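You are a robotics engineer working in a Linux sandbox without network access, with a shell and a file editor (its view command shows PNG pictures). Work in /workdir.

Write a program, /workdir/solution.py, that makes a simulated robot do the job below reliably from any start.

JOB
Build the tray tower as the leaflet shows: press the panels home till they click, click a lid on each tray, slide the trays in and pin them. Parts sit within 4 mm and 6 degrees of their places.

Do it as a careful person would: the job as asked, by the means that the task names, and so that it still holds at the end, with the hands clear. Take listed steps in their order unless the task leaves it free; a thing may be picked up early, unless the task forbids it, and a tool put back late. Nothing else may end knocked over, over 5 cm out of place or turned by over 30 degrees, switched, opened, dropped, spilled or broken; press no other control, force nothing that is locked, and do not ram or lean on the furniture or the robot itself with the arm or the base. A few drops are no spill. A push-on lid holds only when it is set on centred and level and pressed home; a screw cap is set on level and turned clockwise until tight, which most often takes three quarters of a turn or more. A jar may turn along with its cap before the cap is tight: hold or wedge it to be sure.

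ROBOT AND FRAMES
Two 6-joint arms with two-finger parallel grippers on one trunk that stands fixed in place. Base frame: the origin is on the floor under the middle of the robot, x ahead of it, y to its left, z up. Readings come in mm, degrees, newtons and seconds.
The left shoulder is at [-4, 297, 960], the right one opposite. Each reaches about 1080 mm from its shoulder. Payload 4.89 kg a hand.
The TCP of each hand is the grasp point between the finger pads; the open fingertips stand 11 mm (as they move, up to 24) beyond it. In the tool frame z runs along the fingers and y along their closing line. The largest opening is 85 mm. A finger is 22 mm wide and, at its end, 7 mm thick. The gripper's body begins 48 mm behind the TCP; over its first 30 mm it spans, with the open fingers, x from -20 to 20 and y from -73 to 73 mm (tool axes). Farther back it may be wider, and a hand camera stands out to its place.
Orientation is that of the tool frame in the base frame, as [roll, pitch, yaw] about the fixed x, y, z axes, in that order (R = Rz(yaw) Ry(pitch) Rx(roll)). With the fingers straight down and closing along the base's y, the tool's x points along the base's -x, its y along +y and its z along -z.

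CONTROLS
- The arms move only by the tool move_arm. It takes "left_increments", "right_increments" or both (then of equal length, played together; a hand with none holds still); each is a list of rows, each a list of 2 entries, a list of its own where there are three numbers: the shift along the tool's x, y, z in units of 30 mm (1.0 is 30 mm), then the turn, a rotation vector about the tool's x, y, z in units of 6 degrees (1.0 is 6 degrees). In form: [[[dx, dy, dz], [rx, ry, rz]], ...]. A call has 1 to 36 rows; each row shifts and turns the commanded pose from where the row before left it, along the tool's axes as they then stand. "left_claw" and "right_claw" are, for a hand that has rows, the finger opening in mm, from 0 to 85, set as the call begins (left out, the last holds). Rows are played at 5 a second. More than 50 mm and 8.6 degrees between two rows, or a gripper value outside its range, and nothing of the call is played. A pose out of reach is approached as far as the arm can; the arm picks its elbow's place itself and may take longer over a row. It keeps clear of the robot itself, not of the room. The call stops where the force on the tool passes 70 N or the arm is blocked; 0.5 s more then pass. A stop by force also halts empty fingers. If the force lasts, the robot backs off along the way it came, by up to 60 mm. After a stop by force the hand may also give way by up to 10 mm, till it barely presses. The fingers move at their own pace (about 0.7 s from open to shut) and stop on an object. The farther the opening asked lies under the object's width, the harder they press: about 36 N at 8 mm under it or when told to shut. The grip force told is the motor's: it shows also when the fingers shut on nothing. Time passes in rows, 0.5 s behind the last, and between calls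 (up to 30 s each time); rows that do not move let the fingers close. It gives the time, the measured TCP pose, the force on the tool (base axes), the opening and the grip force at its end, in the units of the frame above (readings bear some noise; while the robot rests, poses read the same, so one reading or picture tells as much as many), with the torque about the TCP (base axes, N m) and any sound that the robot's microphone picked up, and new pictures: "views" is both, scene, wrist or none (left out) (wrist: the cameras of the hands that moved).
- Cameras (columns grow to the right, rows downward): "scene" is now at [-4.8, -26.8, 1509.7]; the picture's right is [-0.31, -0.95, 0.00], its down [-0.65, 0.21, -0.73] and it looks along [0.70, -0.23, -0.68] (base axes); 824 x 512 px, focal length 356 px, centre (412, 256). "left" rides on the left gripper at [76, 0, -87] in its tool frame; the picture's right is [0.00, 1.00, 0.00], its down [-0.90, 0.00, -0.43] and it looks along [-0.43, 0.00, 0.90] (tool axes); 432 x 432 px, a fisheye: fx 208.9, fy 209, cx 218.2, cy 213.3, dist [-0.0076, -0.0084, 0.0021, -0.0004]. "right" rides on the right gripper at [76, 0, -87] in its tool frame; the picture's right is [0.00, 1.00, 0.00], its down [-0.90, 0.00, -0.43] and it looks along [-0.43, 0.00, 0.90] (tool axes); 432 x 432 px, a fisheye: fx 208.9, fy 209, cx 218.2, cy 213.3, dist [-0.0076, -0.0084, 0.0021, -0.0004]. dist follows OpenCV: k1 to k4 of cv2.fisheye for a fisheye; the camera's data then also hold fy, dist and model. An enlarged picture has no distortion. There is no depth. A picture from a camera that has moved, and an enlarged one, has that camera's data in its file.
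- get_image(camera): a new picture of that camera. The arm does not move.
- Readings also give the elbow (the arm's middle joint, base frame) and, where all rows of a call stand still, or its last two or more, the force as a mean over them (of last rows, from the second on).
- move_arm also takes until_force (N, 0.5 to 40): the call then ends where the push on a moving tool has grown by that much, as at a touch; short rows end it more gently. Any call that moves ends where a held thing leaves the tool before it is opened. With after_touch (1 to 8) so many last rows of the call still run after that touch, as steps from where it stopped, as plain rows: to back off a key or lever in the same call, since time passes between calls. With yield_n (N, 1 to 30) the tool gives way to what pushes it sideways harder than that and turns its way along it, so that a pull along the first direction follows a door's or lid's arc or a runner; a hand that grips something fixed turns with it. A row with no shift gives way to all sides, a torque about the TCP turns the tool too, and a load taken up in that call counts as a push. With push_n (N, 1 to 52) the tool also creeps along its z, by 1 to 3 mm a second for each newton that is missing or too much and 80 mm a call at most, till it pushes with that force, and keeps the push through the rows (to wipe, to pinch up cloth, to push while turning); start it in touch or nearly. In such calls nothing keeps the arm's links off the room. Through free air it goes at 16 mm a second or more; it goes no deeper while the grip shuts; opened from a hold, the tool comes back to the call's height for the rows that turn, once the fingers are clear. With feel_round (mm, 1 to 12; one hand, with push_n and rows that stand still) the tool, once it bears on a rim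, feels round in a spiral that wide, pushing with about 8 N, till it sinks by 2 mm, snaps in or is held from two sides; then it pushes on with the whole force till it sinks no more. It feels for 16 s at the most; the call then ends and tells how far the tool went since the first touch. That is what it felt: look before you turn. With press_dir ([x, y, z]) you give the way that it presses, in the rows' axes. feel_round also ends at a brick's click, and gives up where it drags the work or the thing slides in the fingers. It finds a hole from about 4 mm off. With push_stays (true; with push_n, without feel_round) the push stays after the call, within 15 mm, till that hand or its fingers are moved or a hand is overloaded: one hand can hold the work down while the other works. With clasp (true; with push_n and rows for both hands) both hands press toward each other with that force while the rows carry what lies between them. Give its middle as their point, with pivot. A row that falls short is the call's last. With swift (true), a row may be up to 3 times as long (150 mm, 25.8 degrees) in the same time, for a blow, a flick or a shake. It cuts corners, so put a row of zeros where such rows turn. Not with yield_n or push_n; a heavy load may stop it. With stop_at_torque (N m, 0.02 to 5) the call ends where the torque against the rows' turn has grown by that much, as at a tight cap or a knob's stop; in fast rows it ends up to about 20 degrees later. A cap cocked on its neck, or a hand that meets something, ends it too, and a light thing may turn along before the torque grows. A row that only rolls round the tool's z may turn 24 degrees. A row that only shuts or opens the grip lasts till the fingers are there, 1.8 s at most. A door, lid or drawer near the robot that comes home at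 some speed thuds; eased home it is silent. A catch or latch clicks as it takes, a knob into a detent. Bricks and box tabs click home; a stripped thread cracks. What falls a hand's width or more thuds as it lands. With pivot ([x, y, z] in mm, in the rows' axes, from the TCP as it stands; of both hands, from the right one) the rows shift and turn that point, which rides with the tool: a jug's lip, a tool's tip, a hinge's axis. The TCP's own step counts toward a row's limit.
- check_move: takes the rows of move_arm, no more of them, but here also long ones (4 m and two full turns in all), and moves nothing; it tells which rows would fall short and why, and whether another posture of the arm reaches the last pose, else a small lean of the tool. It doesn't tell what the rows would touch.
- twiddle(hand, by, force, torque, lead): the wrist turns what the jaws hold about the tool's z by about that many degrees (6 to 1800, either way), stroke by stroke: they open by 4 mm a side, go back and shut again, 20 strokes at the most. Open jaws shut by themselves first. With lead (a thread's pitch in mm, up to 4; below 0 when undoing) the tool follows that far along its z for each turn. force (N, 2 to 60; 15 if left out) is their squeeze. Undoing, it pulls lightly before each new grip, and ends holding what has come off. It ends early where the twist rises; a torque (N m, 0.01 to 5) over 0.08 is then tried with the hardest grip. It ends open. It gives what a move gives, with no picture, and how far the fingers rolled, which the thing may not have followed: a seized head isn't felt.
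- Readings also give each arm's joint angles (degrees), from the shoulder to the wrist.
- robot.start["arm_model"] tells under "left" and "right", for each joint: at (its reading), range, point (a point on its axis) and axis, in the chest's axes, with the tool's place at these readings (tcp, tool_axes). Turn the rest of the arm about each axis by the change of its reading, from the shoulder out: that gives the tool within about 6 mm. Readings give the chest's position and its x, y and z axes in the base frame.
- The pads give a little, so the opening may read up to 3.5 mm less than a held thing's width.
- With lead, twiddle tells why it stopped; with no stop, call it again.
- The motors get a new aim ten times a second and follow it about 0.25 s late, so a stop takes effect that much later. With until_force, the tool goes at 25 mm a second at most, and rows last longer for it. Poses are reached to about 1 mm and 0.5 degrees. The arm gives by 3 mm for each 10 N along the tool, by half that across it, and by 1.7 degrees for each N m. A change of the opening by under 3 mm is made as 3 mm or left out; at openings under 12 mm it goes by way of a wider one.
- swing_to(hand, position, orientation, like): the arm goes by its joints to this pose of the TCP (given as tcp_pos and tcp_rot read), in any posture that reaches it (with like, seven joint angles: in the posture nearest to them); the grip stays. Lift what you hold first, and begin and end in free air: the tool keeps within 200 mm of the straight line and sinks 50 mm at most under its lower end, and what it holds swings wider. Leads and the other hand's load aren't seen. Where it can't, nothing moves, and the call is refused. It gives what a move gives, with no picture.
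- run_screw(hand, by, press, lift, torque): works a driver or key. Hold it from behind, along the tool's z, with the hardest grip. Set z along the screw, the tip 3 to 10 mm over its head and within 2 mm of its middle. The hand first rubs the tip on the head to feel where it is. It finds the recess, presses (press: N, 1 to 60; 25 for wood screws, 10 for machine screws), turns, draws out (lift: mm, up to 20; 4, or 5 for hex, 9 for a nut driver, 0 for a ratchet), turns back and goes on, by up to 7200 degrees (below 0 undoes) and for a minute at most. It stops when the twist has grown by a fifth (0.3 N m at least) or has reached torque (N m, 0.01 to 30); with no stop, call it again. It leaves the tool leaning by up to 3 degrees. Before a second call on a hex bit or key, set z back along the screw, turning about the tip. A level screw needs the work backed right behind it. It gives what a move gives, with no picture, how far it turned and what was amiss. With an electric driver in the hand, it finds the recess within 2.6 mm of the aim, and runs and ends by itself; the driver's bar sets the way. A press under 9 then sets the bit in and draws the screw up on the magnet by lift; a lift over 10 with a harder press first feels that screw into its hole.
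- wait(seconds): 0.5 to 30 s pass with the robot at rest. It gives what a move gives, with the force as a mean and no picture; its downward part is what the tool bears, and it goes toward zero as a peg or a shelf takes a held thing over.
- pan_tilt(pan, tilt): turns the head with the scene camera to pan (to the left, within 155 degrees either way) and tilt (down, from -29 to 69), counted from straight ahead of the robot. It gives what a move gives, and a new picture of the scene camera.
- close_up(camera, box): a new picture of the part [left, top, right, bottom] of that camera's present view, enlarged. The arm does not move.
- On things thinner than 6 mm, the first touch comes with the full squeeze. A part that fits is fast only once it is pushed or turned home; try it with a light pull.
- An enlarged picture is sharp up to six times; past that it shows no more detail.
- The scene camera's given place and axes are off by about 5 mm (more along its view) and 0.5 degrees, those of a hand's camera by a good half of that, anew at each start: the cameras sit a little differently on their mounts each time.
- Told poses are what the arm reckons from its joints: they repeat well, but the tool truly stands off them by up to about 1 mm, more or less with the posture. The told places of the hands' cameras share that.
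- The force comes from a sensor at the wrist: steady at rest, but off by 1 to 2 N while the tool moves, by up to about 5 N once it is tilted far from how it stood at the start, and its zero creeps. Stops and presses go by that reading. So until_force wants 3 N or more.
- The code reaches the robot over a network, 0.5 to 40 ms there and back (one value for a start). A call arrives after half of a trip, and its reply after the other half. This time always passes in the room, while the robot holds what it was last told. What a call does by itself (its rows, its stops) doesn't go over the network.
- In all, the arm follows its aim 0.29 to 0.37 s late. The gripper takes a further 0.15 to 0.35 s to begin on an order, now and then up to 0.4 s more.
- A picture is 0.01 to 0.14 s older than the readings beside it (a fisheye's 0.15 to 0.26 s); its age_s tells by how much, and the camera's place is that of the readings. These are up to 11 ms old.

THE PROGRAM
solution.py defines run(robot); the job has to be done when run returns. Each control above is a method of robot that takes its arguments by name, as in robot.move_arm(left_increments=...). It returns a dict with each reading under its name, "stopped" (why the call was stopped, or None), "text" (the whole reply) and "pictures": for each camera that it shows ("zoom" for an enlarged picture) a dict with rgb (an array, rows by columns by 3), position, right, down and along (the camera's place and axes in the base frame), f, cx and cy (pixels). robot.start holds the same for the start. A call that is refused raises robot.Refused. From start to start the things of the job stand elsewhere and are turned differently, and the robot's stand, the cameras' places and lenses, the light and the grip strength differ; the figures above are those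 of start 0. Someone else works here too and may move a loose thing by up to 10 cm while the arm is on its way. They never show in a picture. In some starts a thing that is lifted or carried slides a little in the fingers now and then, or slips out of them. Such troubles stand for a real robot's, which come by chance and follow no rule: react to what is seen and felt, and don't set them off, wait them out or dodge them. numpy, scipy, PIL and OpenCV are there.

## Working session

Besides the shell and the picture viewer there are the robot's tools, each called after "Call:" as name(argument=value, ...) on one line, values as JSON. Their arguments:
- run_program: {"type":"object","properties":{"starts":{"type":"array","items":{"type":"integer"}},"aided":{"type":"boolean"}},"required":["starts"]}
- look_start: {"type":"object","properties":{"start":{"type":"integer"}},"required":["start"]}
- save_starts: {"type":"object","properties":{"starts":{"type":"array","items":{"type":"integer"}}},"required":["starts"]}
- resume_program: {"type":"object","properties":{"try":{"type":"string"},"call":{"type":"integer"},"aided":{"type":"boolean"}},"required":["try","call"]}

Start 0 reads:
clock: 0.0
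left_tcp_pos: [560.3, 10.0, 1034.4]
left_tcp_rot: [180.0, 0.0, 180.0]
left_ft_force: [0.0, 0.0, 0.0]
left_ft_torque: [0.0, 0.0, 0.0]
left_finger_gap: 85.0
left_gripper_force: 0.0
left_joint angles: [27.4, 20.6, 0.0, 81.4, 102.0, 90.0, 27.4]
left_elbow: [189.0, 344.9, 1358.1]
right_tcp_pos: [485.6, -465.8, 1001.6]
right_tcp_rot: [180.0, 0.0, 180.0]
right_ft_force: [0.0, 0.0, 0.0]
right_ft_torque: [0.0, 0.0, 0.0]
right_finger_gap: 85.0
right_gripper_force: 0.0
right_joint angles: [-24.4, -8.3, 0.0, 118.7, 110.4, 90.0, -24.4]
right_elbow: [6.9, -388.1, 1381.0]
chest position: [0.1, 0.0, 960.0]
chest axes: [[1.0, 0.0004, 0.0], [-0.0004, 1.0, 0.0], [0.0, 0.0, 1.0]]
head pan, tilt: [-18.3, 42.9]
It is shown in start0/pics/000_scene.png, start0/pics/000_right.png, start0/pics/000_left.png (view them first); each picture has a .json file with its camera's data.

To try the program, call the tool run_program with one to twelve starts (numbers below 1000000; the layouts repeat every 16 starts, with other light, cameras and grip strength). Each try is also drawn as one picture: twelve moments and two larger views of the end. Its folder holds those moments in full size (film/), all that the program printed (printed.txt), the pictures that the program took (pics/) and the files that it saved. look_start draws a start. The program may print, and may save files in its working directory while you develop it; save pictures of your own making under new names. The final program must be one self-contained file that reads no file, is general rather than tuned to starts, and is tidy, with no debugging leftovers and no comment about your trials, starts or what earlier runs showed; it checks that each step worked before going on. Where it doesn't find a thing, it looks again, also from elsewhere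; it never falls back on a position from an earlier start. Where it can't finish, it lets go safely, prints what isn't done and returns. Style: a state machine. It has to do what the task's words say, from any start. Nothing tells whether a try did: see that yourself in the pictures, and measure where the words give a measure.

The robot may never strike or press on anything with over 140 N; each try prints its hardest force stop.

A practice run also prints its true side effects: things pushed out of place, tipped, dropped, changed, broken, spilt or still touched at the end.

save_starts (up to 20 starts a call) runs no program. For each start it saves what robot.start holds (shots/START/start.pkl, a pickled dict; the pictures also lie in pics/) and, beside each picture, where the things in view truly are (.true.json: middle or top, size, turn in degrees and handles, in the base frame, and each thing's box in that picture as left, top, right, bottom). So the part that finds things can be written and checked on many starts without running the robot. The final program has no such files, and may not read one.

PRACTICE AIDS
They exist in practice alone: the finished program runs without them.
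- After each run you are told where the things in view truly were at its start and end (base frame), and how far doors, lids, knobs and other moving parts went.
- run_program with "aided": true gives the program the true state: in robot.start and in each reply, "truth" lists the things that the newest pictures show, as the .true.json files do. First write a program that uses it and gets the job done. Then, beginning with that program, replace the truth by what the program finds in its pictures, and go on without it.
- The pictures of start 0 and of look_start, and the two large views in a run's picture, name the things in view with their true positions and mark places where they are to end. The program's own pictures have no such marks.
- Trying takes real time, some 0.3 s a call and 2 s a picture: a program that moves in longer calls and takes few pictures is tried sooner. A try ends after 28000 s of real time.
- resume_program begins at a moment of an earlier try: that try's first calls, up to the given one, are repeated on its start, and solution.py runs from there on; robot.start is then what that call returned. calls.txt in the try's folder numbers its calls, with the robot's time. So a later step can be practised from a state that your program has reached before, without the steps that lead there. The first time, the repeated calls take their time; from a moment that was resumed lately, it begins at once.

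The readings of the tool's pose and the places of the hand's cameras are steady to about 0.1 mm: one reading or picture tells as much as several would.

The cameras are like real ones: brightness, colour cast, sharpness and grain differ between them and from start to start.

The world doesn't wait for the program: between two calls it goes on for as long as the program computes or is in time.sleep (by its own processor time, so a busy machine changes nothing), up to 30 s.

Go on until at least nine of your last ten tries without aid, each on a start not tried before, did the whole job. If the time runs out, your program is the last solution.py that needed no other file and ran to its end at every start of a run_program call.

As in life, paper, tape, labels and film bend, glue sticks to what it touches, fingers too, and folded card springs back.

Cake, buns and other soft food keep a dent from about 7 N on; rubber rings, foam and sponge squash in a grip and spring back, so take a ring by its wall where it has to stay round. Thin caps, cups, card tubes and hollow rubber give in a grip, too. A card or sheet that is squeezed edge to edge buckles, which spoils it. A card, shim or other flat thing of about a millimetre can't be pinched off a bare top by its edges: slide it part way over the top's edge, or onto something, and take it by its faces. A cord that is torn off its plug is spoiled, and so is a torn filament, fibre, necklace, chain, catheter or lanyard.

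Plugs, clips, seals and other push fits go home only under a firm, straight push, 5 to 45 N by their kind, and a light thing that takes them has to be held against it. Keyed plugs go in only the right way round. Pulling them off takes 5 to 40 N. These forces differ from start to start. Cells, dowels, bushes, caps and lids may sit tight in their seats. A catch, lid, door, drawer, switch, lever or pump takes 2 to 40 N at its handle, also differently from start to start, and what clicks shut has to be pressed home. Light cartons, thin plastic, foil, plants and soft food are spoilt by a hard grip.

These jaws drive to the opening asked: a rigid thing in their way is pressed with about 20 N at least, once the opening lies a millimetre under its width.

```bash
cd /workdir; ls -laR . | head -50; cat start0/pics/*.json; nproc; free -g; python3 -V; pip list 2>/dev/null
```

```text
.:
total 16
drwxr-xr-x  4 agent agent 4096 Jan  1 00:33 .
drwxr-xr-x 22 root  root  4096 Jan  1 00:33 ..
drwxr-xr-x  2 agent agent 4096 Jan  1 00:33 pics
drwxr-xr-x  3 agent agent 4096 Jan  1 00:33 start0

./pics:
total 8
drwxr-xr-x 2 agent agent 4096 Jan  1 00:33 .
drwxr-xr-x 4 agent agent 4096 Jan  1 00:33 ..

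./start0:
total 12
drwxr-xr-x 3 agent agent 4096 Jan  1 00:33 .
drwxr-xr-x 4 agent agent 4096 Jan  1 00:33 ..
drwxr-xr-x 2 agent agent 4096 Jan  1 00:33 pics

./start0/pics:
total 1012
drwxr-xr-x 2 agent agent   4096 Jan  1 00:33 .
drwxr-xr-x 3 agent agent   4096 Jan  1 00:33 ..
-rw-r--r-- 1 agent agent    269 Jan  1  1970 000_left.json
-rw-r--r-- 1 agent agent 248704 Jan  1  1970 000_left.png
-rw-r--r-- 1 agent agent    274 Jan  1  1970 000_right.json
-rw-r--r-- 1 agent agent 238233 Jan  1  1970 000_right.png
-rw-r--r-- 1 agent agent    194 Jan  1  1970 000_scene.json
-rw-r--r-- 1 agent agent 523740 Jan  1  1970 000_scene.png
{"position": [484.1, 10.1, 1120.7], "right": [-0.0013, 1.0, 0.0001], "down": [0.9026, 0.0012, 0.4305], "along": [0.4305, 0.0008, -0.9026], "f": 208.9, "cx": 218.2, "cy": 213.3, "fy": 209.0, "dist": [-0.0076, -0.0084, 0.0021, -0.0004], "model": "fisheye", "age_s": 0.22}{"position": [409.1, -465.8, 1088.5], "right": [-0.0006, 1.0, -0.0006], "down": [0.9026, 0.0008, 0.4305], "along": [0.4305, -0.0002, -0.9026], "f": 208.9, "cx": 218.2, "cy": 213.3, "fy": 209.0, "dist": [-0.0076, -0.0084, 0.0021, -0.0004], "model": "fisheye", "age_s": 0.191}{"position": [-4.8, -26.8, 1509.7], "right": [-0.313, -0.9497, 0.0], "down": [-0.6467, 0.2132, -0.7323], "along": [0.6955, -0.2293, -0.681], "f": 356.3, "cx": 412.0, "cy": 256.0, "age_s": 0.023}2
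               total        used        free      shared  buff/cache   available
Mem:               3           0           3           0           0           3
Swap:              0           0           0
Python 3.13.15
```

View /workdir/start0/pics/000_scene.png

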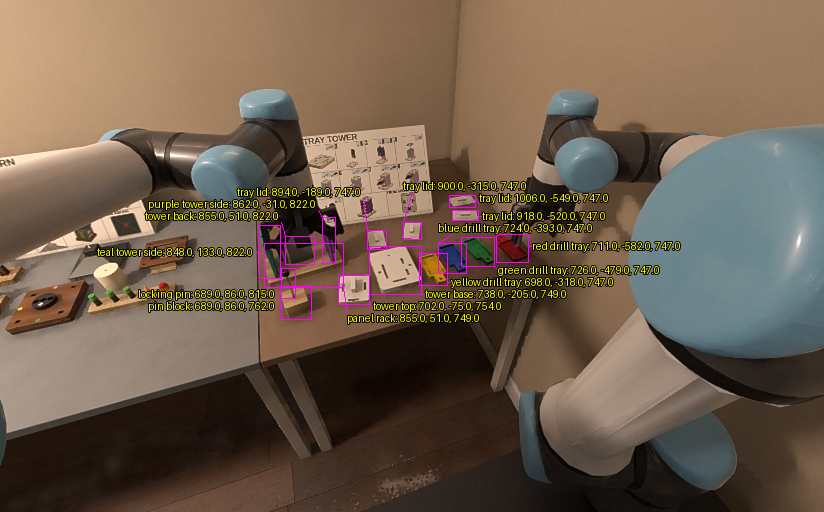

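View /workdir/start0/pics/000_right.png

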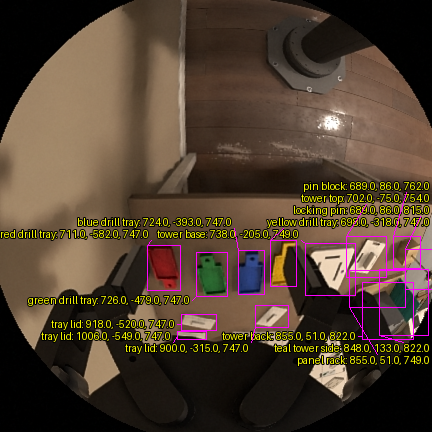

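View /workdir/start0/pics/000_left.png

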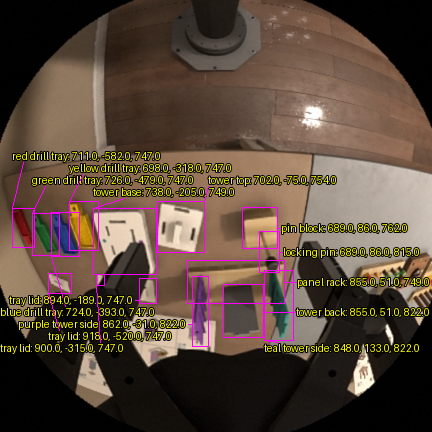

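Call:
save_starts(starts=[0,1,2,3,4,5,6,7,8,9,10,11,12,13,14,15])

```text
shots/0: start.pkl, pics/000_scene.true.json, pics/000_right.true.json, pics/000_left.true.json
shots/1: start.pkl, pics/000_scene.true.json, pics/000_right.true.json, pics/000_left.true.json
shots/2: start.pkl, pics/000_scene.true.json, pics/000_right.true.json, pics/000_left.true.json
shots/3: start.pkl, pics/000_scene.true.json, pics/000_right.true.json, pics/000_left.true.json
shots/4: start.pkl, pics/000_scene.true.json, pics/000_right.true.json, pics/000_left.true.json
shots/5: start.pkl, pics/000_scene.true.json, pics/000_right.true.json, pics/000_left.true.json
shots/6: start.pkl, pics/000_scene.true.json, pics/000_right.true.json, pics/000_left.true.json
shots/7: start.pkl, pics/000_scene.true.json, pics/000_right.true.json, pics/000_left.true.json
shots/8: start.pkl, pics/000_scene.true.json, pics/000_right.true.json, pics/000_left.true.json
shots/9: start.pkl, pics/000_scene.true.json, pics/000_right.true.json, pics/000_left.true.json
shots/10: start.pkl, pics/000_scene.true.json, pics/000_right.true.json, pics/000_left.true.json
shots/11: start.pkl, pics/000_scene.true.json, pics/000_right.true.json, pics/000_left.true.json
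shots/12: start.pkl, pics/000_scene.true.json, pics/000_right.true.json, pics/000_left.true.json
shots/13: start.pkl, pics/000_scene.true.json, pics/000_right.true.json, pics/000_left.true.json
shots/14: start.pkl, pics/000_scene.true.json, pics/000_right.true.json, pics/000_left.true.json
shots/15: start.pkl, pics/000_scene.true.json, pics/000_right.true.json, pics/000_left.true.json
```

```bash
cd /workdir; python3 -c "
import numpy, scipy, cv2, PIL
print(numpy.__version__, scipy.__version__, cv2.__version__, PIL.__version__)
try:
    import matplotlib; print('mpl', matplotlib.__version__)
except Exception as e: print(e)
"; ls -R shots | head -30; df -h /workdir
```

```text
2.3.5 1.16.1 4.12.0 12.3.0
No module named 'matplotlib'
shots:
0
1
10
11
12
13
14
15
2
3
4
5
6
7
8
9

shots/0:
pics
start.pkl

shots/0/pics:
000_left.json
000_left.png
000_left.true.json
000_right.json
000_right.png
000_right.true.json
000_scene.json
Filesystem      Size  Used Avail Use% Mounted on
/dev/vda        252G  1.4G   80G   2% /
```

```bash
cd /workdir; cat shots/0/pics/000_scene.true.json; echo; python3 -c "
import pickle
d=pickle.load(open('shots/0/start.pkl','rb'))
for k,v in d.items():
    if k=='pictures':
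        for c,p in v.items(): print(c,{a:(b if a!='rgb' else b.shape) for a,b in p.items()})
    else: print(k,v)
"
```

```text
{"time_s": 0.0, "things": [{"name": "tower base", "centre": [738.0, -205.0, 749.0], "size": [120.0, 160.0, 18.0], "yaw": 90.0, "tilt": 0, "foot_top_z": [740.0, 758.0], "box": [369, 246, 421, 294]}, {"name": "green drill tray", "centre": [726.0, -479.0, 747.0], "size": [54.0, 118.0, 14.0], "yaw": -80.0, "tilt": 0, "foot_top_z": [740.0, 754.0], "box": [461, 237, 494, 266]}, {"name": "yellow drill tray", "centre": [698.0, -318.0, 747.0], "size": [54.0, 118.0, 14.0], "yaw": -88.0, "tilt": 0, "foot_top_z": [740.0, 754.0], "box": [419, 253, 447, 285]}, {"name": "red drill tray", "centre": [711.0, -582.0, 747.0], "size": [54.0, 118.0, 14.0], "yaw": 95.0, "tilt": 0, "foot_top_z": [740.0, 754.0], "box": [496, 234, 528, 262]}, {"name": "blue drill tray", "centre": [724.0, -393.0, 747.0], "size": [54.0, 118.0, 14.0], "yaw": -87.0, "tilt": 0, "foot_top_z": [740.0, 754.0], "box": [438, 243, 466, 273]}, {"name": "locking pin", "centre": [689.0, 86.0, 815.0], "size": [18.0, 18.0, 140.0], "yaw": -82.0, "tilt": 0, "foot_top_z": [745.0, 885.0], "box": [281, 268, 295, 298]}, {"name": "teal tower side", "centre": [848.0, 133.0, 822.0], "size": [11.0, 90.0, 151.0], "yaw": -85.0, "tilt": 0, "foot_top_z": [747.0, 897.0], "box": [259, 225, 280, 278]}, {"name": "tower back", "centre": [855.0, 51.0, 822.0], "size": [68.0, 6.0, 151.0], "yaw": -85.0, "tilt": 0, "foot_top_z": [747.0, 897.0], "box": [285, 236, 314, 264]}, {"name": "purple tower side", "centre": [862.0, -31.0, 822.0], "size": [11.0, 90.0, 151.0], "yaw": -85.0, "tilt": 0, "foot_top_z": [747.0, 897.0], "box": [322, 217, 335, 263]}, {"name": "tower top", "centre": [702.0, -75.0, 754.0], "size": [83.0, 99.0, 28.0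], "yaw": 76.0, "tilt": 0, "foot_top_z": [740.0, 768.0], "box": [338, 275, 369, 304]}, {"name": "tray lid", "centre": [1006.0, -549.0, 747.0], "size": [54.0, 88.0, 15.0], "yaw": -2.0, "tilt": 0, "foot_top_z": [740.0, 755.0], "box": [449, 195, 475, 207]}, {"name": "tray lid", "centre": [894.0, -189.0, 747.0], "size": [54.0, 88.0, 15.0], "yaw": -97.0, "tilt": 0, "foot_top_z": [740.0, 755.0], "box": [367, 230, 386, 249]}, {"name": "tray lid", "centre": [918.0, -520.0, 747.0], "size": [54.0, 88.0, 15.0], "yaw": 163.0, "tilt": 0, "foot_top_z": [740.0, 755.0], "box": [452, 210, 478, 220]}, {"name": "tray lid", "centre": [900.0, -315.0, 747.0], "size": [54.0, 88.0, 15.0], "yaw": -114.0, "tilt": 0, "foot_top_z": [740.0, 755.0], "box": [403, 222, 421, 239]}, {"name": "pin block", "centre": [689.0, 86.0, 762.0], "size": [60.0, 60.0, 45.0], "yaw": -82.0, "tilt": 0, "foot_top_z": [740.0, 785.0], "box": [281, 286, 311, 319]}, {"name": "panel rack", "centre": [855.0, 51.0, 749.0], "size": [220.0, 110.0, 18.0], "yaw": -85.0, "tilt": 0, "foot_top_z": [740.0, 758.0], "box": [264, 243, 343, 287]}]}
stopped None
text clock: 0.0
left_tcp_pos: [560.3, 10.0, 1034.4]
left_tcp_rot: [180.0, 0.0, 180.0]
left_ft_force: [0.0, 0.0, 0.0]
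left_ft_torque: [0.0, 0.0, 0.0]
left_finger_gap: 85.0
left_gripper_force: 0.0
left_joint angles: [27.4, 20.6, 0.0, 81.4, 102.0, 90.0, 27.4]
left_elbow: [189.0, 344.9, 1358.1]
right_tcp_pos: [485.6, -465.8, 1001.6]
right_tcp_rot: [180.0, 0.0, 180.0]
right_ft_force: [0.0, 0.0, 0.0]
right_ft_torque: [0.0, 0.0, 0.0]
right_finger_gap: 85.0
right_gripper_force: 0.0
right_joint angles: [-24.4, -8.3, 0.0, 118.7, 110.4, 90.0, -24.4]
right_elbow: [6.9, -388.1, 1381.0]
chest position: [0.1, 0.0, 960.0]
chest axes: [[1.0, 0.0004, 0.0], [-0.0004, 1.0, 0.0], [0.0, 0.0, 1.0]]
head pan, tilt: [-18.3, 42.9]
clock 0.0
left_tcp_pos [560.3, 10.0, 1034.4]
left_tcp_rot [180.0, 0.0, 180.0]
left_ft_force [0.0, 0.0, 0.0]
left_ft_torque [0.0, 0.0, 0.0]
left_finger_gap 85.0
left_gripper_force 0.0
left_joint angles [27.4, 20.6, 0.0, 81.4, 102.0, 90.0, 27.4]
left_elbow [189.0, 344.9, 1358.1]
right_tcp_pos [485.6, -465.8, 1001.6]
right_tcp_rot [180.0, 0.0, 180.0]
right_ft_force [0.0, 0.0, 0.0]
right_ft_torque [0.0, 0.0, 0.0]
right_finger_gap 85.0
right_gripper_force 0.0
right_joint angles [-24.4, -8.3, 0.0, 118.7, 110.4, 90.0, -24.4]
right_elbow [6.9, -388.1, 1381.0]
chest position [0.1, 0.0, 960.0]
chest axes [[1.0, 0.0004, 0.0], [-0.0004, 1.0, 0.0], [0.0, 0.0, 1.0]]
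head pan, tilt [-18.3, 42.9]
scene {'position': array([  -4.8,  -26.8, 1509.7]), 'right': array([-0.313 , -0.9497,  0.    ]), 'down': array([-0.6467,  0.2132, -0.7323]), 'along': array([ 0.6955, -0.2293, -0.681 ]), 'f': 356.3, 'cx': 412.0, 'cy': 256.0, 'age_s': 0.023, 'rgb': (512, 824, 3)}
right {'position': array([ 409.1, -465.8, 1088.5]), 'right': array([-6.e-04,  1.e+00, -6.e-04]), 'down': array([9.026e-01, 8.000e-04, 4.305e-01]), 'along': array([ 4.305e-01, -2.000e-04, -9.026e-01]), 'f': 208.9, 'cx': 218.2, 'cy': 213.3, 'fy': 209.0, 'dist': array([-0.0076, -0.0084,  0.0021, -0.0004]), 'model': 'fisheye', 'age_s': 0.191, 'rgb': (432, 432, 3)}
left {'position': array([ 484.1,   10.1, 1120.7]), 'right': array([-1.3e-03,  1.0e+00,  1.0e-04]), 'down': array([0.9026, 0.0012, 0.4305]), 'along': array([ 4.305e-01,  8.000e-04, -9.026e-01]), 'f': 208.9, 'cx': 218.2, 'cy': 213.3, 'fy': 209.0, 'dist': array([-0.0076, -0.0084,  0.0021, -0.0004]), 'model': 'fisheye', 'age_s': 0.22, 'rgb': (432, 432, 3)}
arm_model {'left': {'at': [27.41, 20.62, 0.0, 81.37, 102.0, 90.03, 27.44], 'range': [[-170.0, 170.0], [-95.0, 112.0], [0.0, 0.0], [2.0, 164.0], [-66.0, 273.0], [-170.0, 170.0], [-175.0, 175.0]], 'point': [[60.0, 420.0, 0.0], [-3.5, 297.5, 0.0], [-3.5, 297.5, 0.0], [189.6, 344.9, 397.8], [530.0, 168.3, 316.4], [471.5, 55.6, 316.4], [560.4, 9.6, 216.4]], 'axis': [[0.0, 0.0, -1.0], [0.4604, 0.8877, 0.0], [0.0, 0.0, 0.0], [0.4604, 0.8877, 0.0], [-0.4604, -0.8877, 0.0], [0.8877, -0.4604, 0.0003], [-0.0005, -0.0003, 1.0]], 'slides': [False, False, False, False, False, False, False], 'tcp': [560.4, 9.6, 74.4], 'tool_axes': [[-1.0, -0.0004, -0.0005], [-0.0004, 1.0, 0.0003], [0.0005, 0.0003, -1.0]]}, 'right': {'at': [-24.42, -8.27, 0.0, 118.68, 110.43, 90.02, -24.41], 'range': [[-170.0, 170.0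], [-95.0, 112.0], [0.0, 0.0], [2.0, 164.0], [-66.0, 273.0], [-170.0, 170.0], [-175.0, 175.0]], 'point': [[60.0, -420.0, 0.0], [117.1, -294.3, 0.0], [117.1, -294.3, 0.0], [7.2, -388.4, 420.6], [341.8, -540.2, 283.9], [394.3, -424.6, 283.9], [485.3, -466.0, 184.0]], 'axis': [[0.0, 0.0, 1.0], [0.4134, 0.9106, 0.0], [0.0, 0.0, 0.0], [0.4134, 0.9106, 0.0], [-0.4134, -0.9106, 0.0], [-0.9106, 0.4134, -0.0005], [0.0003, -0.0006, -1.0]], 'slides': [False, False, False, False, False, False, False], 'tcp': [485.4, -466.1, 41.9], 'tool_axes': [[-1.0, 0.0002, -0.0003], [0.0002, 1.0, -0.0006], [0.0003, -0.0006, -1.0]]}}
```

```bash
cd /workdir; python3 -c "
from PIL import Image
W=Image.new('RGB',(824*2,512*4))
for j in range(2):
  for i in range(8):
    W.paste(Image.open(f'shots/{i+8*j}/pics/000_scene.png'),((i%2)*824,(i//2)*512))
  W.save(f'm{j}.png')
"
```

```text
(no output)
```

View /workdir/m0.png

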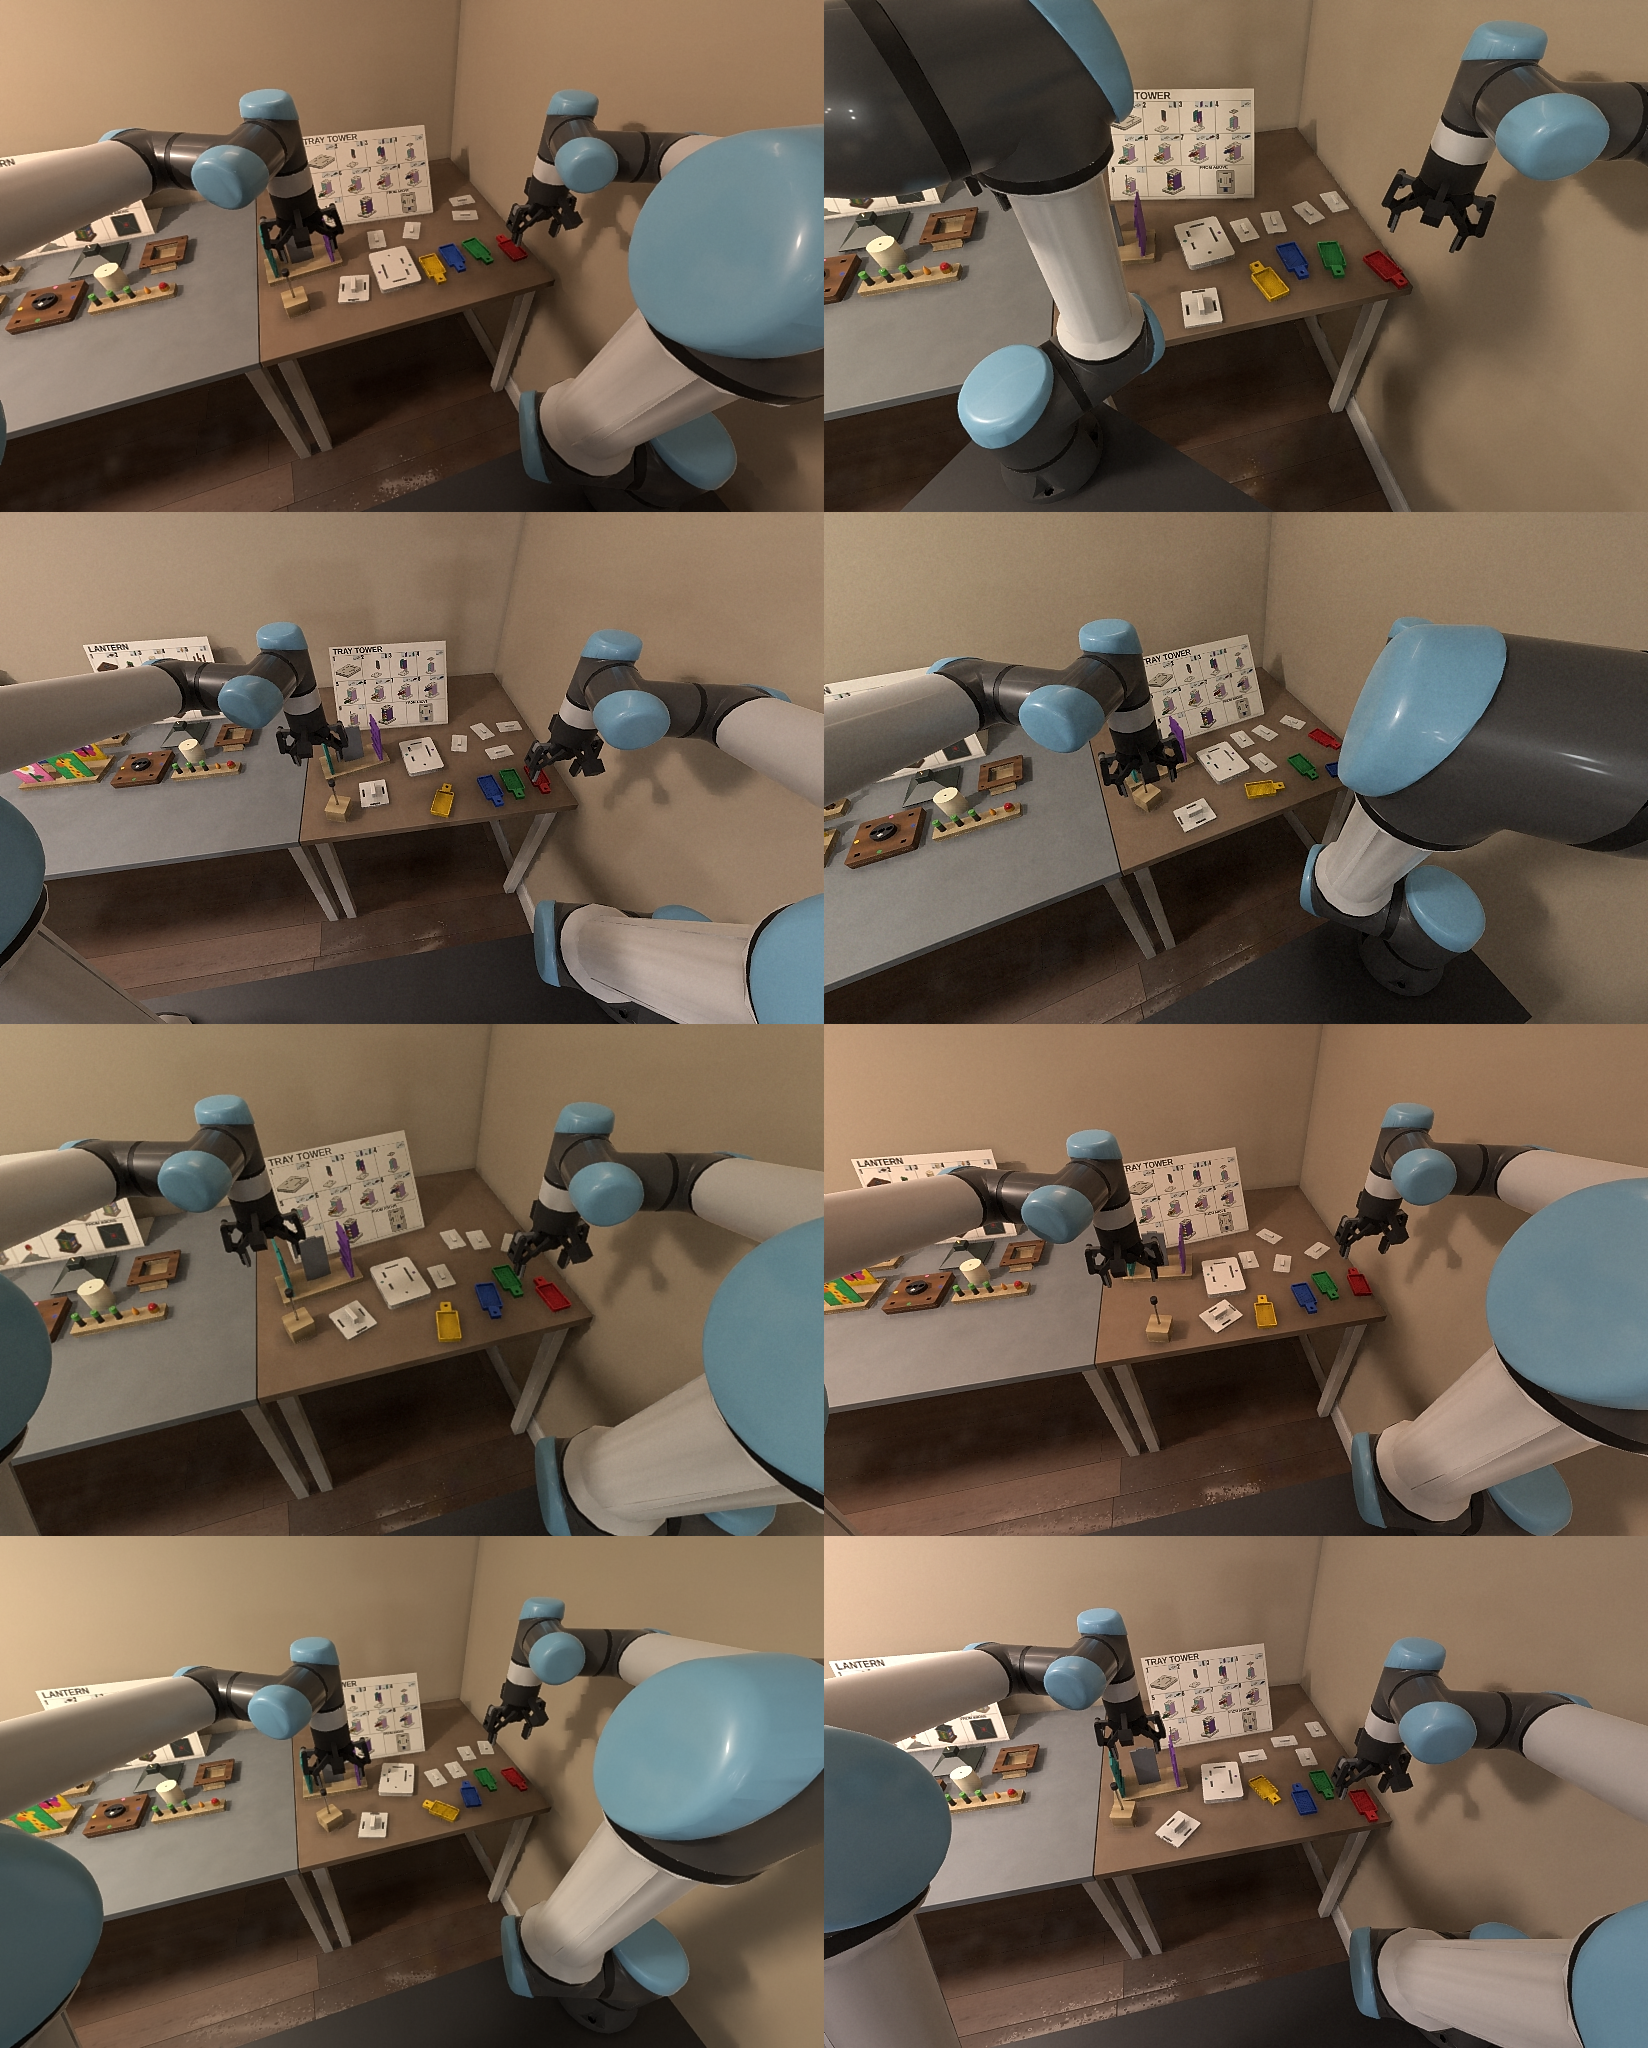

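View /workdir/m1.png

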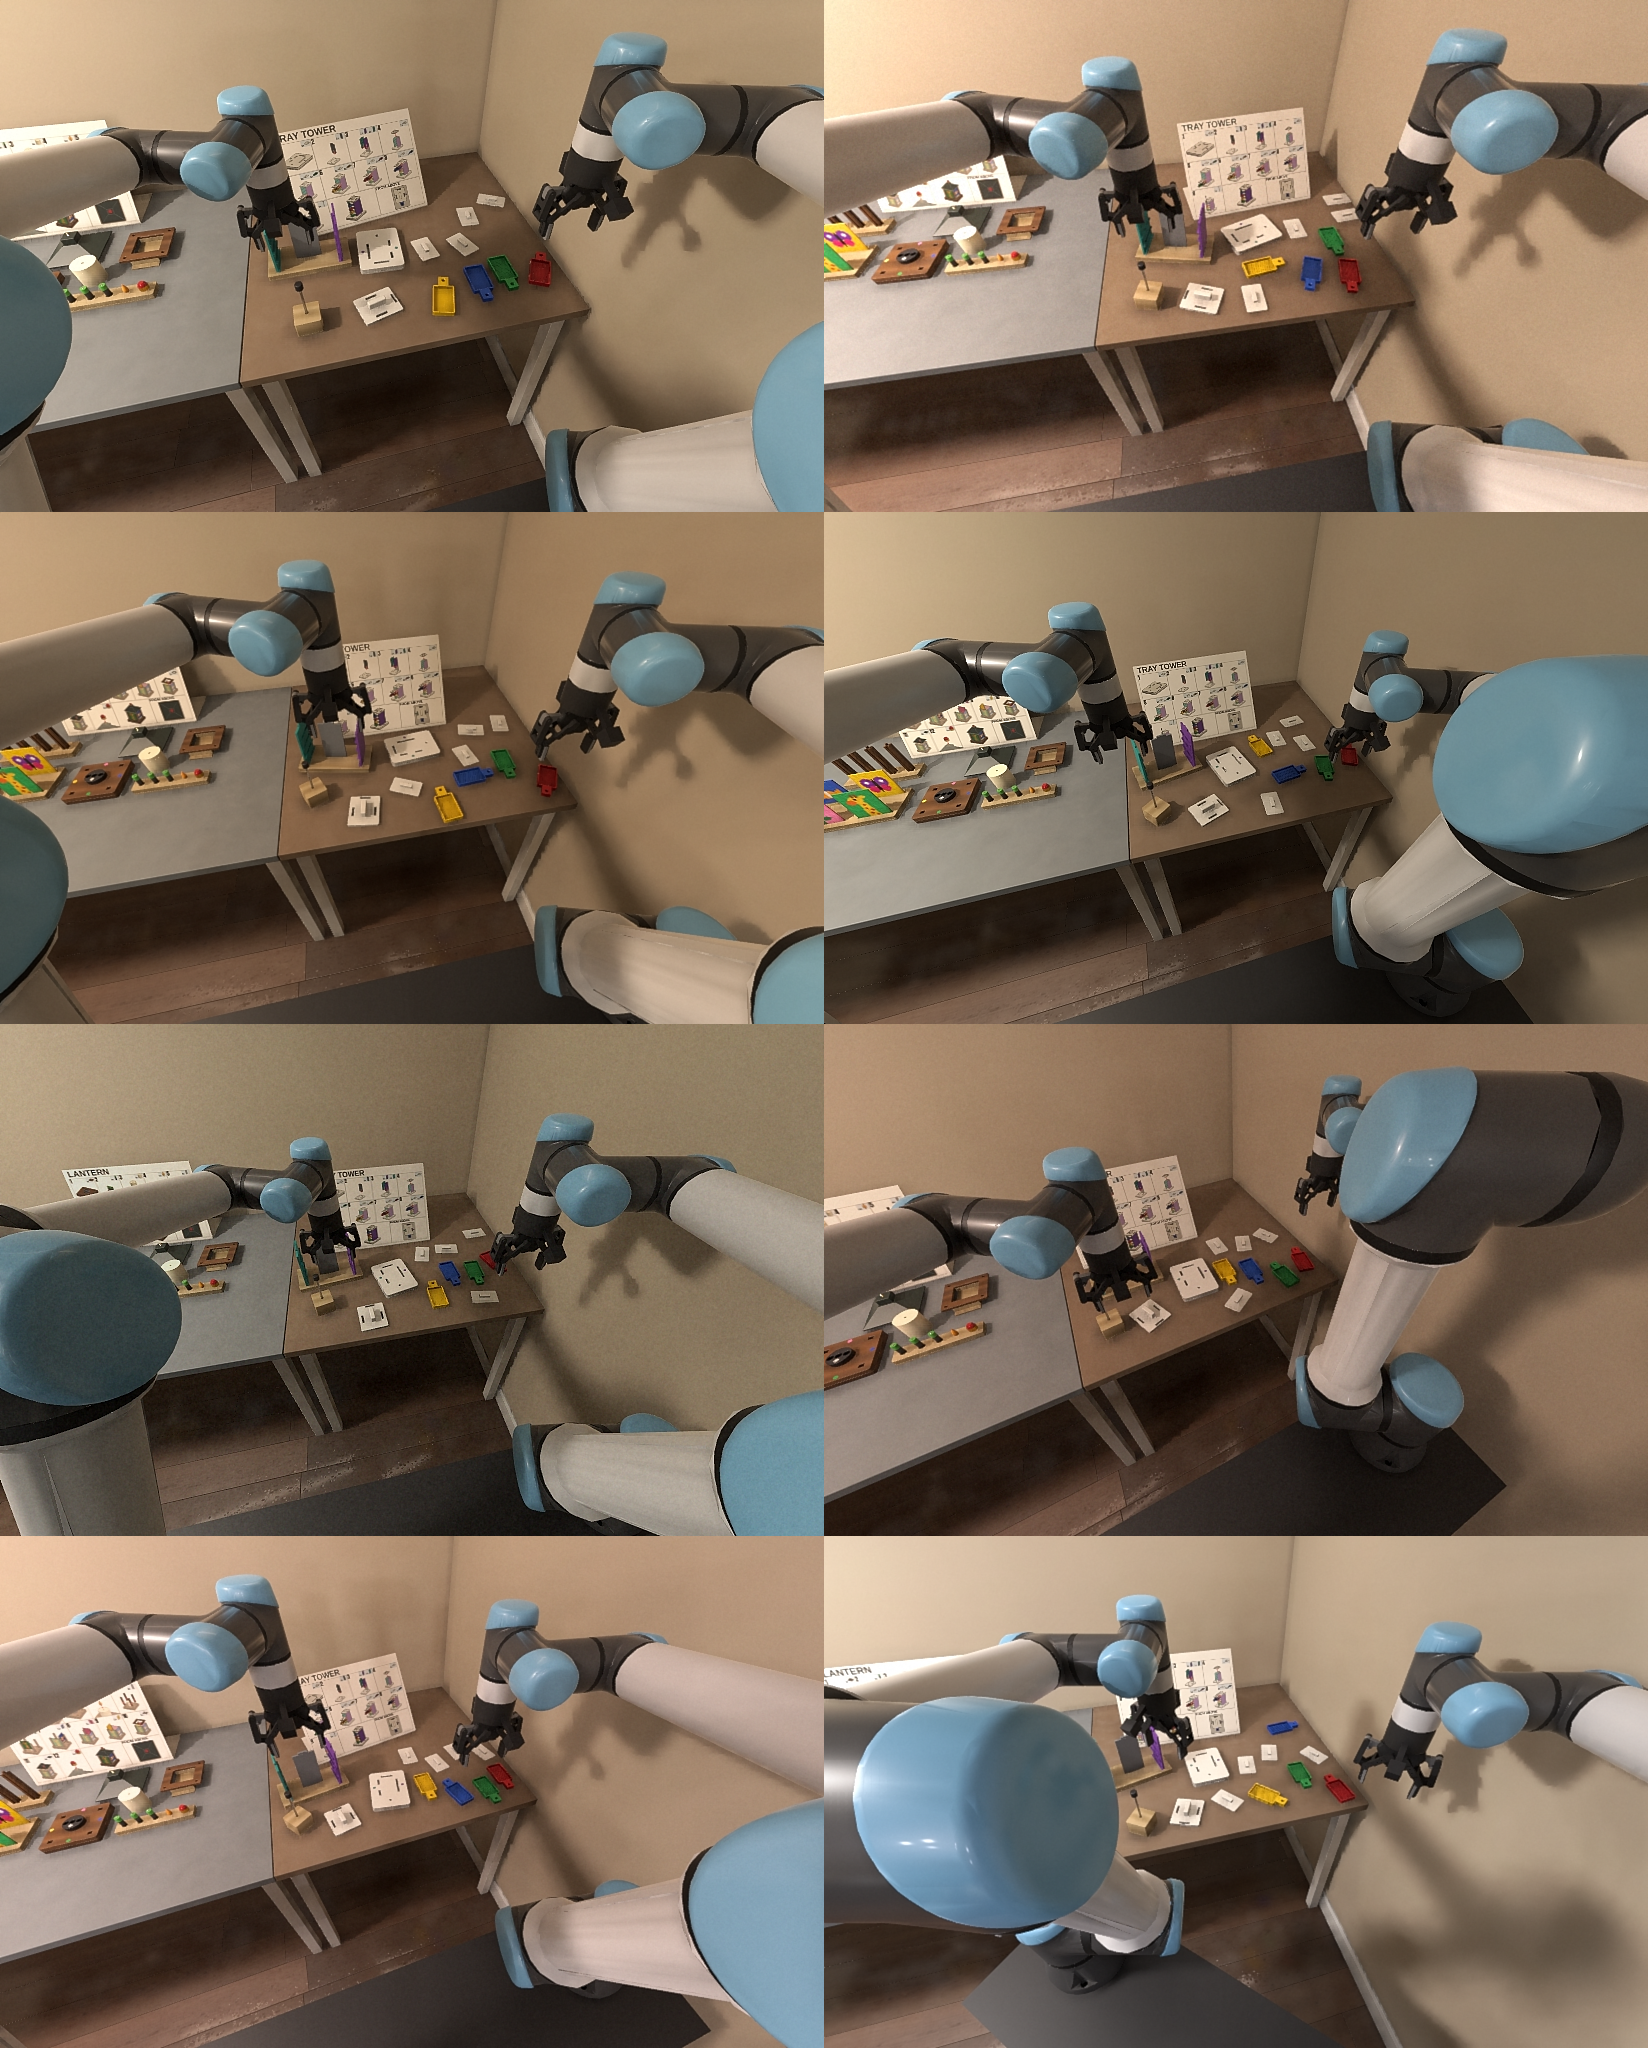

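```bash
cd /workdir; cat > tab.py <<'E'
import json,pickle,glob
for s in range(16):
    T={}
    for c in ['scene','left','right']:
        for t in json.load(open(f'shots/{s}/pics/000_{c}.true.json'))['things']:
            T[(t['name'],tuple(t['centre']))]=t
    d=pickle.load(open(f'shots/{s}/start.pkl','rb'))
    print(s,'L',d['left_tcp_pos'],'R',d['right_tcp_pos'],d['head pan, tilt'], 'f',d['pictures']['scene']['f'],d['pictures']['left']['f'],d['pictures']['right']['f'])
    ab={'tower base':'base','panel rack':'rack','tower top':'top','locking pin':'pin','tray lid':'lid','tower back':'back'}
    print('   ','; '.join(f"{ab.get(k[0],k[0].split()[0])} {t['centre'][0]:.0f},{t['centre'][1]:.0f},{t['yaw']:.0f}" for k,t in sorted(T.items()) if k[0] not in('pin block',)), 'z',[t['foot_top_z'][0] for k,t in T.items() if k[0]=='tower base'])
E
python3 tab.py
cat > solution.py <<'E'
import numpy as np
from PIL import Image
def run(robot):
    def z(name, cam, box):
        r = robot.close_up(camera=cam, box=box)
        p = r['pictures']['zoom']
        print(name, {k:(v if k!='rgb' else v.shape) for k,v in p.items()})
    r = robot.move_arm(left_increments=[[[0,1,-0.3],[0,0,0]]]*8, views='scene')
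    print(r['text'])
    print(r.keys())
    z('leaf','scene',[320,120,455,230])
    z('leaf1','scene',[320,125,390,180])
    z('leaf2','scene',[380,125,450,180])
    z('leaf3','scene',[320,165,390,225])
    z('leaf4','scene',[380,165,450,225])
    z('rack','scene',[310,190,400,280])
    z('base','scene',[390,215,460,275])
    z('top','scene',[320,250,410,320])
    z('tr','scene',[420,240,560,320])
    z('lid','scene',[440,200,530,260])
E
```

```text
0 L [560.3, 10.0, 1034.4] R [485.6, -465.8, 1001.6] [-18.3, 42.9] f 356.3 208.9 208.9
    blue 724,-393,-87; green 726,-479,-80; pin 689,86,-82; rack 855,51,-85; purple 862,-31,-85; red 711,-582,95; teal 848,133,-85; back 855,51,-85; base 738,-205,90; top 702,-75,76; lid 894,-189,-97; lid 900,-315,-114; lid 918,-520,163; lid 1006,-549,-2; yellow 698,-318,-88 z [740.0]
1 L [315.5, 789.0, 1002.2] R [559.3, 33.3, 1061.9] [30.6, 45.8] f 422.2 208.9 208.9
    blue 698,286,-41; green 752,204,-53; pin 349,574,-17; rack 496,707,-53; purple 546,641,-53; red 786,77,-31; roof 233,986,-45; teal 447,773,-53; back 496,707,-53; base 639,518,-39; top 459,407,-49; lid 738,452,-38; lid 807,398,-49; lid 894,333,-29; lid 980,287,138; yellow 606,316,149 z [740.0]
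2 L [545.0, 130.2, 998.8] R [411.2, -381.0, 1004.4] [-8.6, 46.3] f 313.8 208.9 208.9
    blue 585,-344,-84; green 601,-421,-89; pin 576,125,-109; rack 785,77,-76; purple 805,-3,-76; red 609,-510,-91; teal 764,157,-76; back 785,77,-76; base 773,-150,-83; top 633,22,93; lid 753,-429,8; lid 822,-302,-106; lid 874,-405,108; lid 885,-514,-180; yellow 574,-188,65 z [740.0]
3 L [468.1, -76.5, 1037.0] R [408.2, -589.2, 982.3] [-25.6, 44.4] f 332.3 208.9 208.9
    blue 554,-700,-9; green 613,-580,-86; pin 689,-82,-62; purple 830,-227,-82; red 701,-729,-74; teal 808,-63,-82; back 819,-145,-82; base 748,-346,-84; top 582,-188,6; lid 691,-470,-79; lid 830,-553,-69; lid 832,-461,-85; lid 842,-681,-60; yellow 583,-417,-15 z [740.0]
4 L [641.0, 89.5, 999.6] R [465.4, -409.0, 997.0] [-15.7, 44.4] f 392.8 208.9 208.9
    blue 616,-405,-98; green 667,-485,-90; pin 656,82,-71; rack 820,18,-79; purple 835,-63,-79; red 595,-568,94; teal 805,99,-79; back 820,18,-79; base 748,-193,-82; top 654,-47,111; lid 742,-313,-87; lid 818,-567,-124; lid 864,-476,-92; lid 889,-401,-86; yellow 580,-274,76 z [740.0]
5 L [552.8, 91.6, 1011.0] R [521.2, -419.5, 1031.4] [-11.3, 43.6] f 342.4 208.9 208.9
    blue 656,-374,-88; green 694,-458,-86; pin 611,64,-106; rack 881,59,-97; purple 871,-23,-97; red 692,-564,82; teal 891,141,-97; back 881,59,-97; base 797,-143,-90; top 638,-108,-151; lid 827,-354,-113; lid 868,-245,-89; lid 871,-497,-146; lid 986,-352,126; yellow 629,-237,83 z [740.0]
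6 L [559.6, -25.3, 1028.7] R [548.6, -447.4, 1065.0] [-17.5, 44.3] f 311.2 208.9 208.9
    blue 678,-445,81; green 729,-536,-90; pin 690,30,-63; rack 864,-4,-93; purple 860,-86,-93; red 699,-637,-87; teal 867,79,-93; back 864,-4,-93; base 822,-223,-109; top 639,-96,-108; lid 795,-362,97; lid 815,-450,-86; lid 898,-532,-94; lid 913,-624,-105; yellow 638,-321,134 z [740.0]
7 L [642.3, 77.0, 997.9] R [415.0, -376.3, 999.9] [-12.3, 46.3] f 337.7 208.9 208.9
    blue 629,-363,90; green 670,-446,-91; pin 664,158,-103; rack 783,83,-86; purple 788,0,-86; red 563,-534,-92; teal 778,165,-86; back 783,83,-86; base 749,-136,-95; top 595,15,44; lid 811,-444,-94; lid 853,-265,-179; lid 908,-395,-2; lid 953,-532,90; yellow 684,-264,-70 z [740.0]
8 L [640.8, 89.0, 982.3] R [451.2, -408.0, 1072.7] [-13.9, 43.9] f 396.1 208.9 208.9
    blue 638,-354,-90; green 656,-430,-89; pin 613,85,-88; rack 836,71,-89; purple 836,-11,-89; red 649,-530,61; teal 835,154,-89; back 836,71,-89; base 823,-122,87; top 629,-83,-164; lid 795,-359,-68; lid 801,-249,-80; lid 914,-417,-95; lid 976,-521,-30; yellow 618,-249,74 z [740.0]
9 L [556.3, 66.7, 1036.1] R [425.0, -365.3, 1086.4] [-9.6, 45.6] f 353.9 208.9 208.9
    blue 630,-341,-113; green 747,-448,-89; pin 611,106,-107; rack 792,30,-103; purple 773,-51,-103; red 605,-446,-105; teal 811,110,-103; back 792,30,-103; base 819,-205,19; top 593,-28,-23; lid 573,-165,90; lid 826,-351,-88; lid 864,-540,-174; lid 954,-541,3; yellow 678,-215,8 z [740.0]
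10 L [559.9, 33.3, 1066.7] R [405.9, -385.7, 1066.7] [-11.5, 45.8] f 340.7 208.9 208.9
    blue 654,-331,4; green 684,-442,-91; pin 670,142,-66; rack 814,75,-102; purple 796,-6,-102; red 590,-538,-119; teal 832,155,-102; back 814,75,-102; base 814,-170,7; top 590,10,-100; lid 654,-122,153; lid 748,-334,-78; lid 868,-392,-14; lid 884,-502,-102; yellow 567,-221,96 z [740.0]
11 L [554.6, 80.9, 1057.7] R [490.2, -457.5, 984.0] [-15.6, 44.0] f 313.2 208.9 208.9
    blue 684,-406,9; green 675,-535,-104; pin 624,49,-52; rack 816,-2,-77; purple 835,-83,-77; red 720,-654,64; teal 797,78,-77; back 816,-2,-77; base 773,-217,-75; top 603,-102,-158; lid 575,-301,85; lid 824,-524,-86; lid 878,-429,-91; lid 968,-532,8; yellow 852,-349,101 z [740.0]
12 L [644.8, 47.3, 986.8] R [431.9, -357.0, 1066.7] [-11.8, 44.4] f 307.1 208.9 208.9
    blue 767,-334,-85; green 754,-422,-92; pin 701,119,-76; rack 850,97,-82; purple 862,15,-82; red 795,-514,-75; teal 839,179,-82; back 850,97,-82; base 786,-127,-76; top 626,-30,-86; lid 635,-412,170; lid 899,-257,-106; lid 912,-359,-10; lid 990,-505,2; yellow 679,-255,90 z [740.0]
13 L [473.5, -29.8, 1013.2] R [542.3, -566.9, 1032.3] [-27.4, 45.7] f 316.8 208.9 208.9
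    blue 660,-445,-92; green 601,-532,95; pin 644,31,-85; rack 817,-55,-90; purple 816,-137,-90; red 635,-628,77; teal 817,28,-90; back 817,-55,-90; base 717,-252,-93; top 639,-79,113; lid 569,-344,33; lid 811,-491,-111; lid 812,-591,-64; lid 843,-396,-89; yellow 697,-362,-93 z [740.0]
14 L [559.9, 24.9, 1088.5] R [437.2, -350.8, 1052.1] [-19.4, 46.8] f 309.9 208.9 208.9
    blue 615,-402,105; green 584,-503,-86; pin 650,102,-54; rack 799,43,-81; purple 812,-38,-81; red 626,-579,-89; teal 786,125,-81; back 799,43,-81; base 693,-191,-100; top 625,-21,-78; lid 769,-583,-76; lid 771,-397,-79; lid 809,-488,-81; lid 845,-309,-92; yellow 667,-315,-90 z [740.0]
15 L [434.2, 479.5, 1036.0] R [560.7, 23.8, 1034.2] [30.4, 45.3] f 340.6 208.9 208.9
    blue 1038,433,50; green 815,270,-45; pin 392,578,-79; rack 552,750,-30; purple 624,710,-30; red 818,146,142; teal 480,791,-30; back 552,750,-30; base 693,564,-42; top 498,499,113; lid 599,422,-5; lid 774,451,-55; lid 873,413,-62; lid 940,271,-18; yellow 674,319,-1 z [740.0]
```

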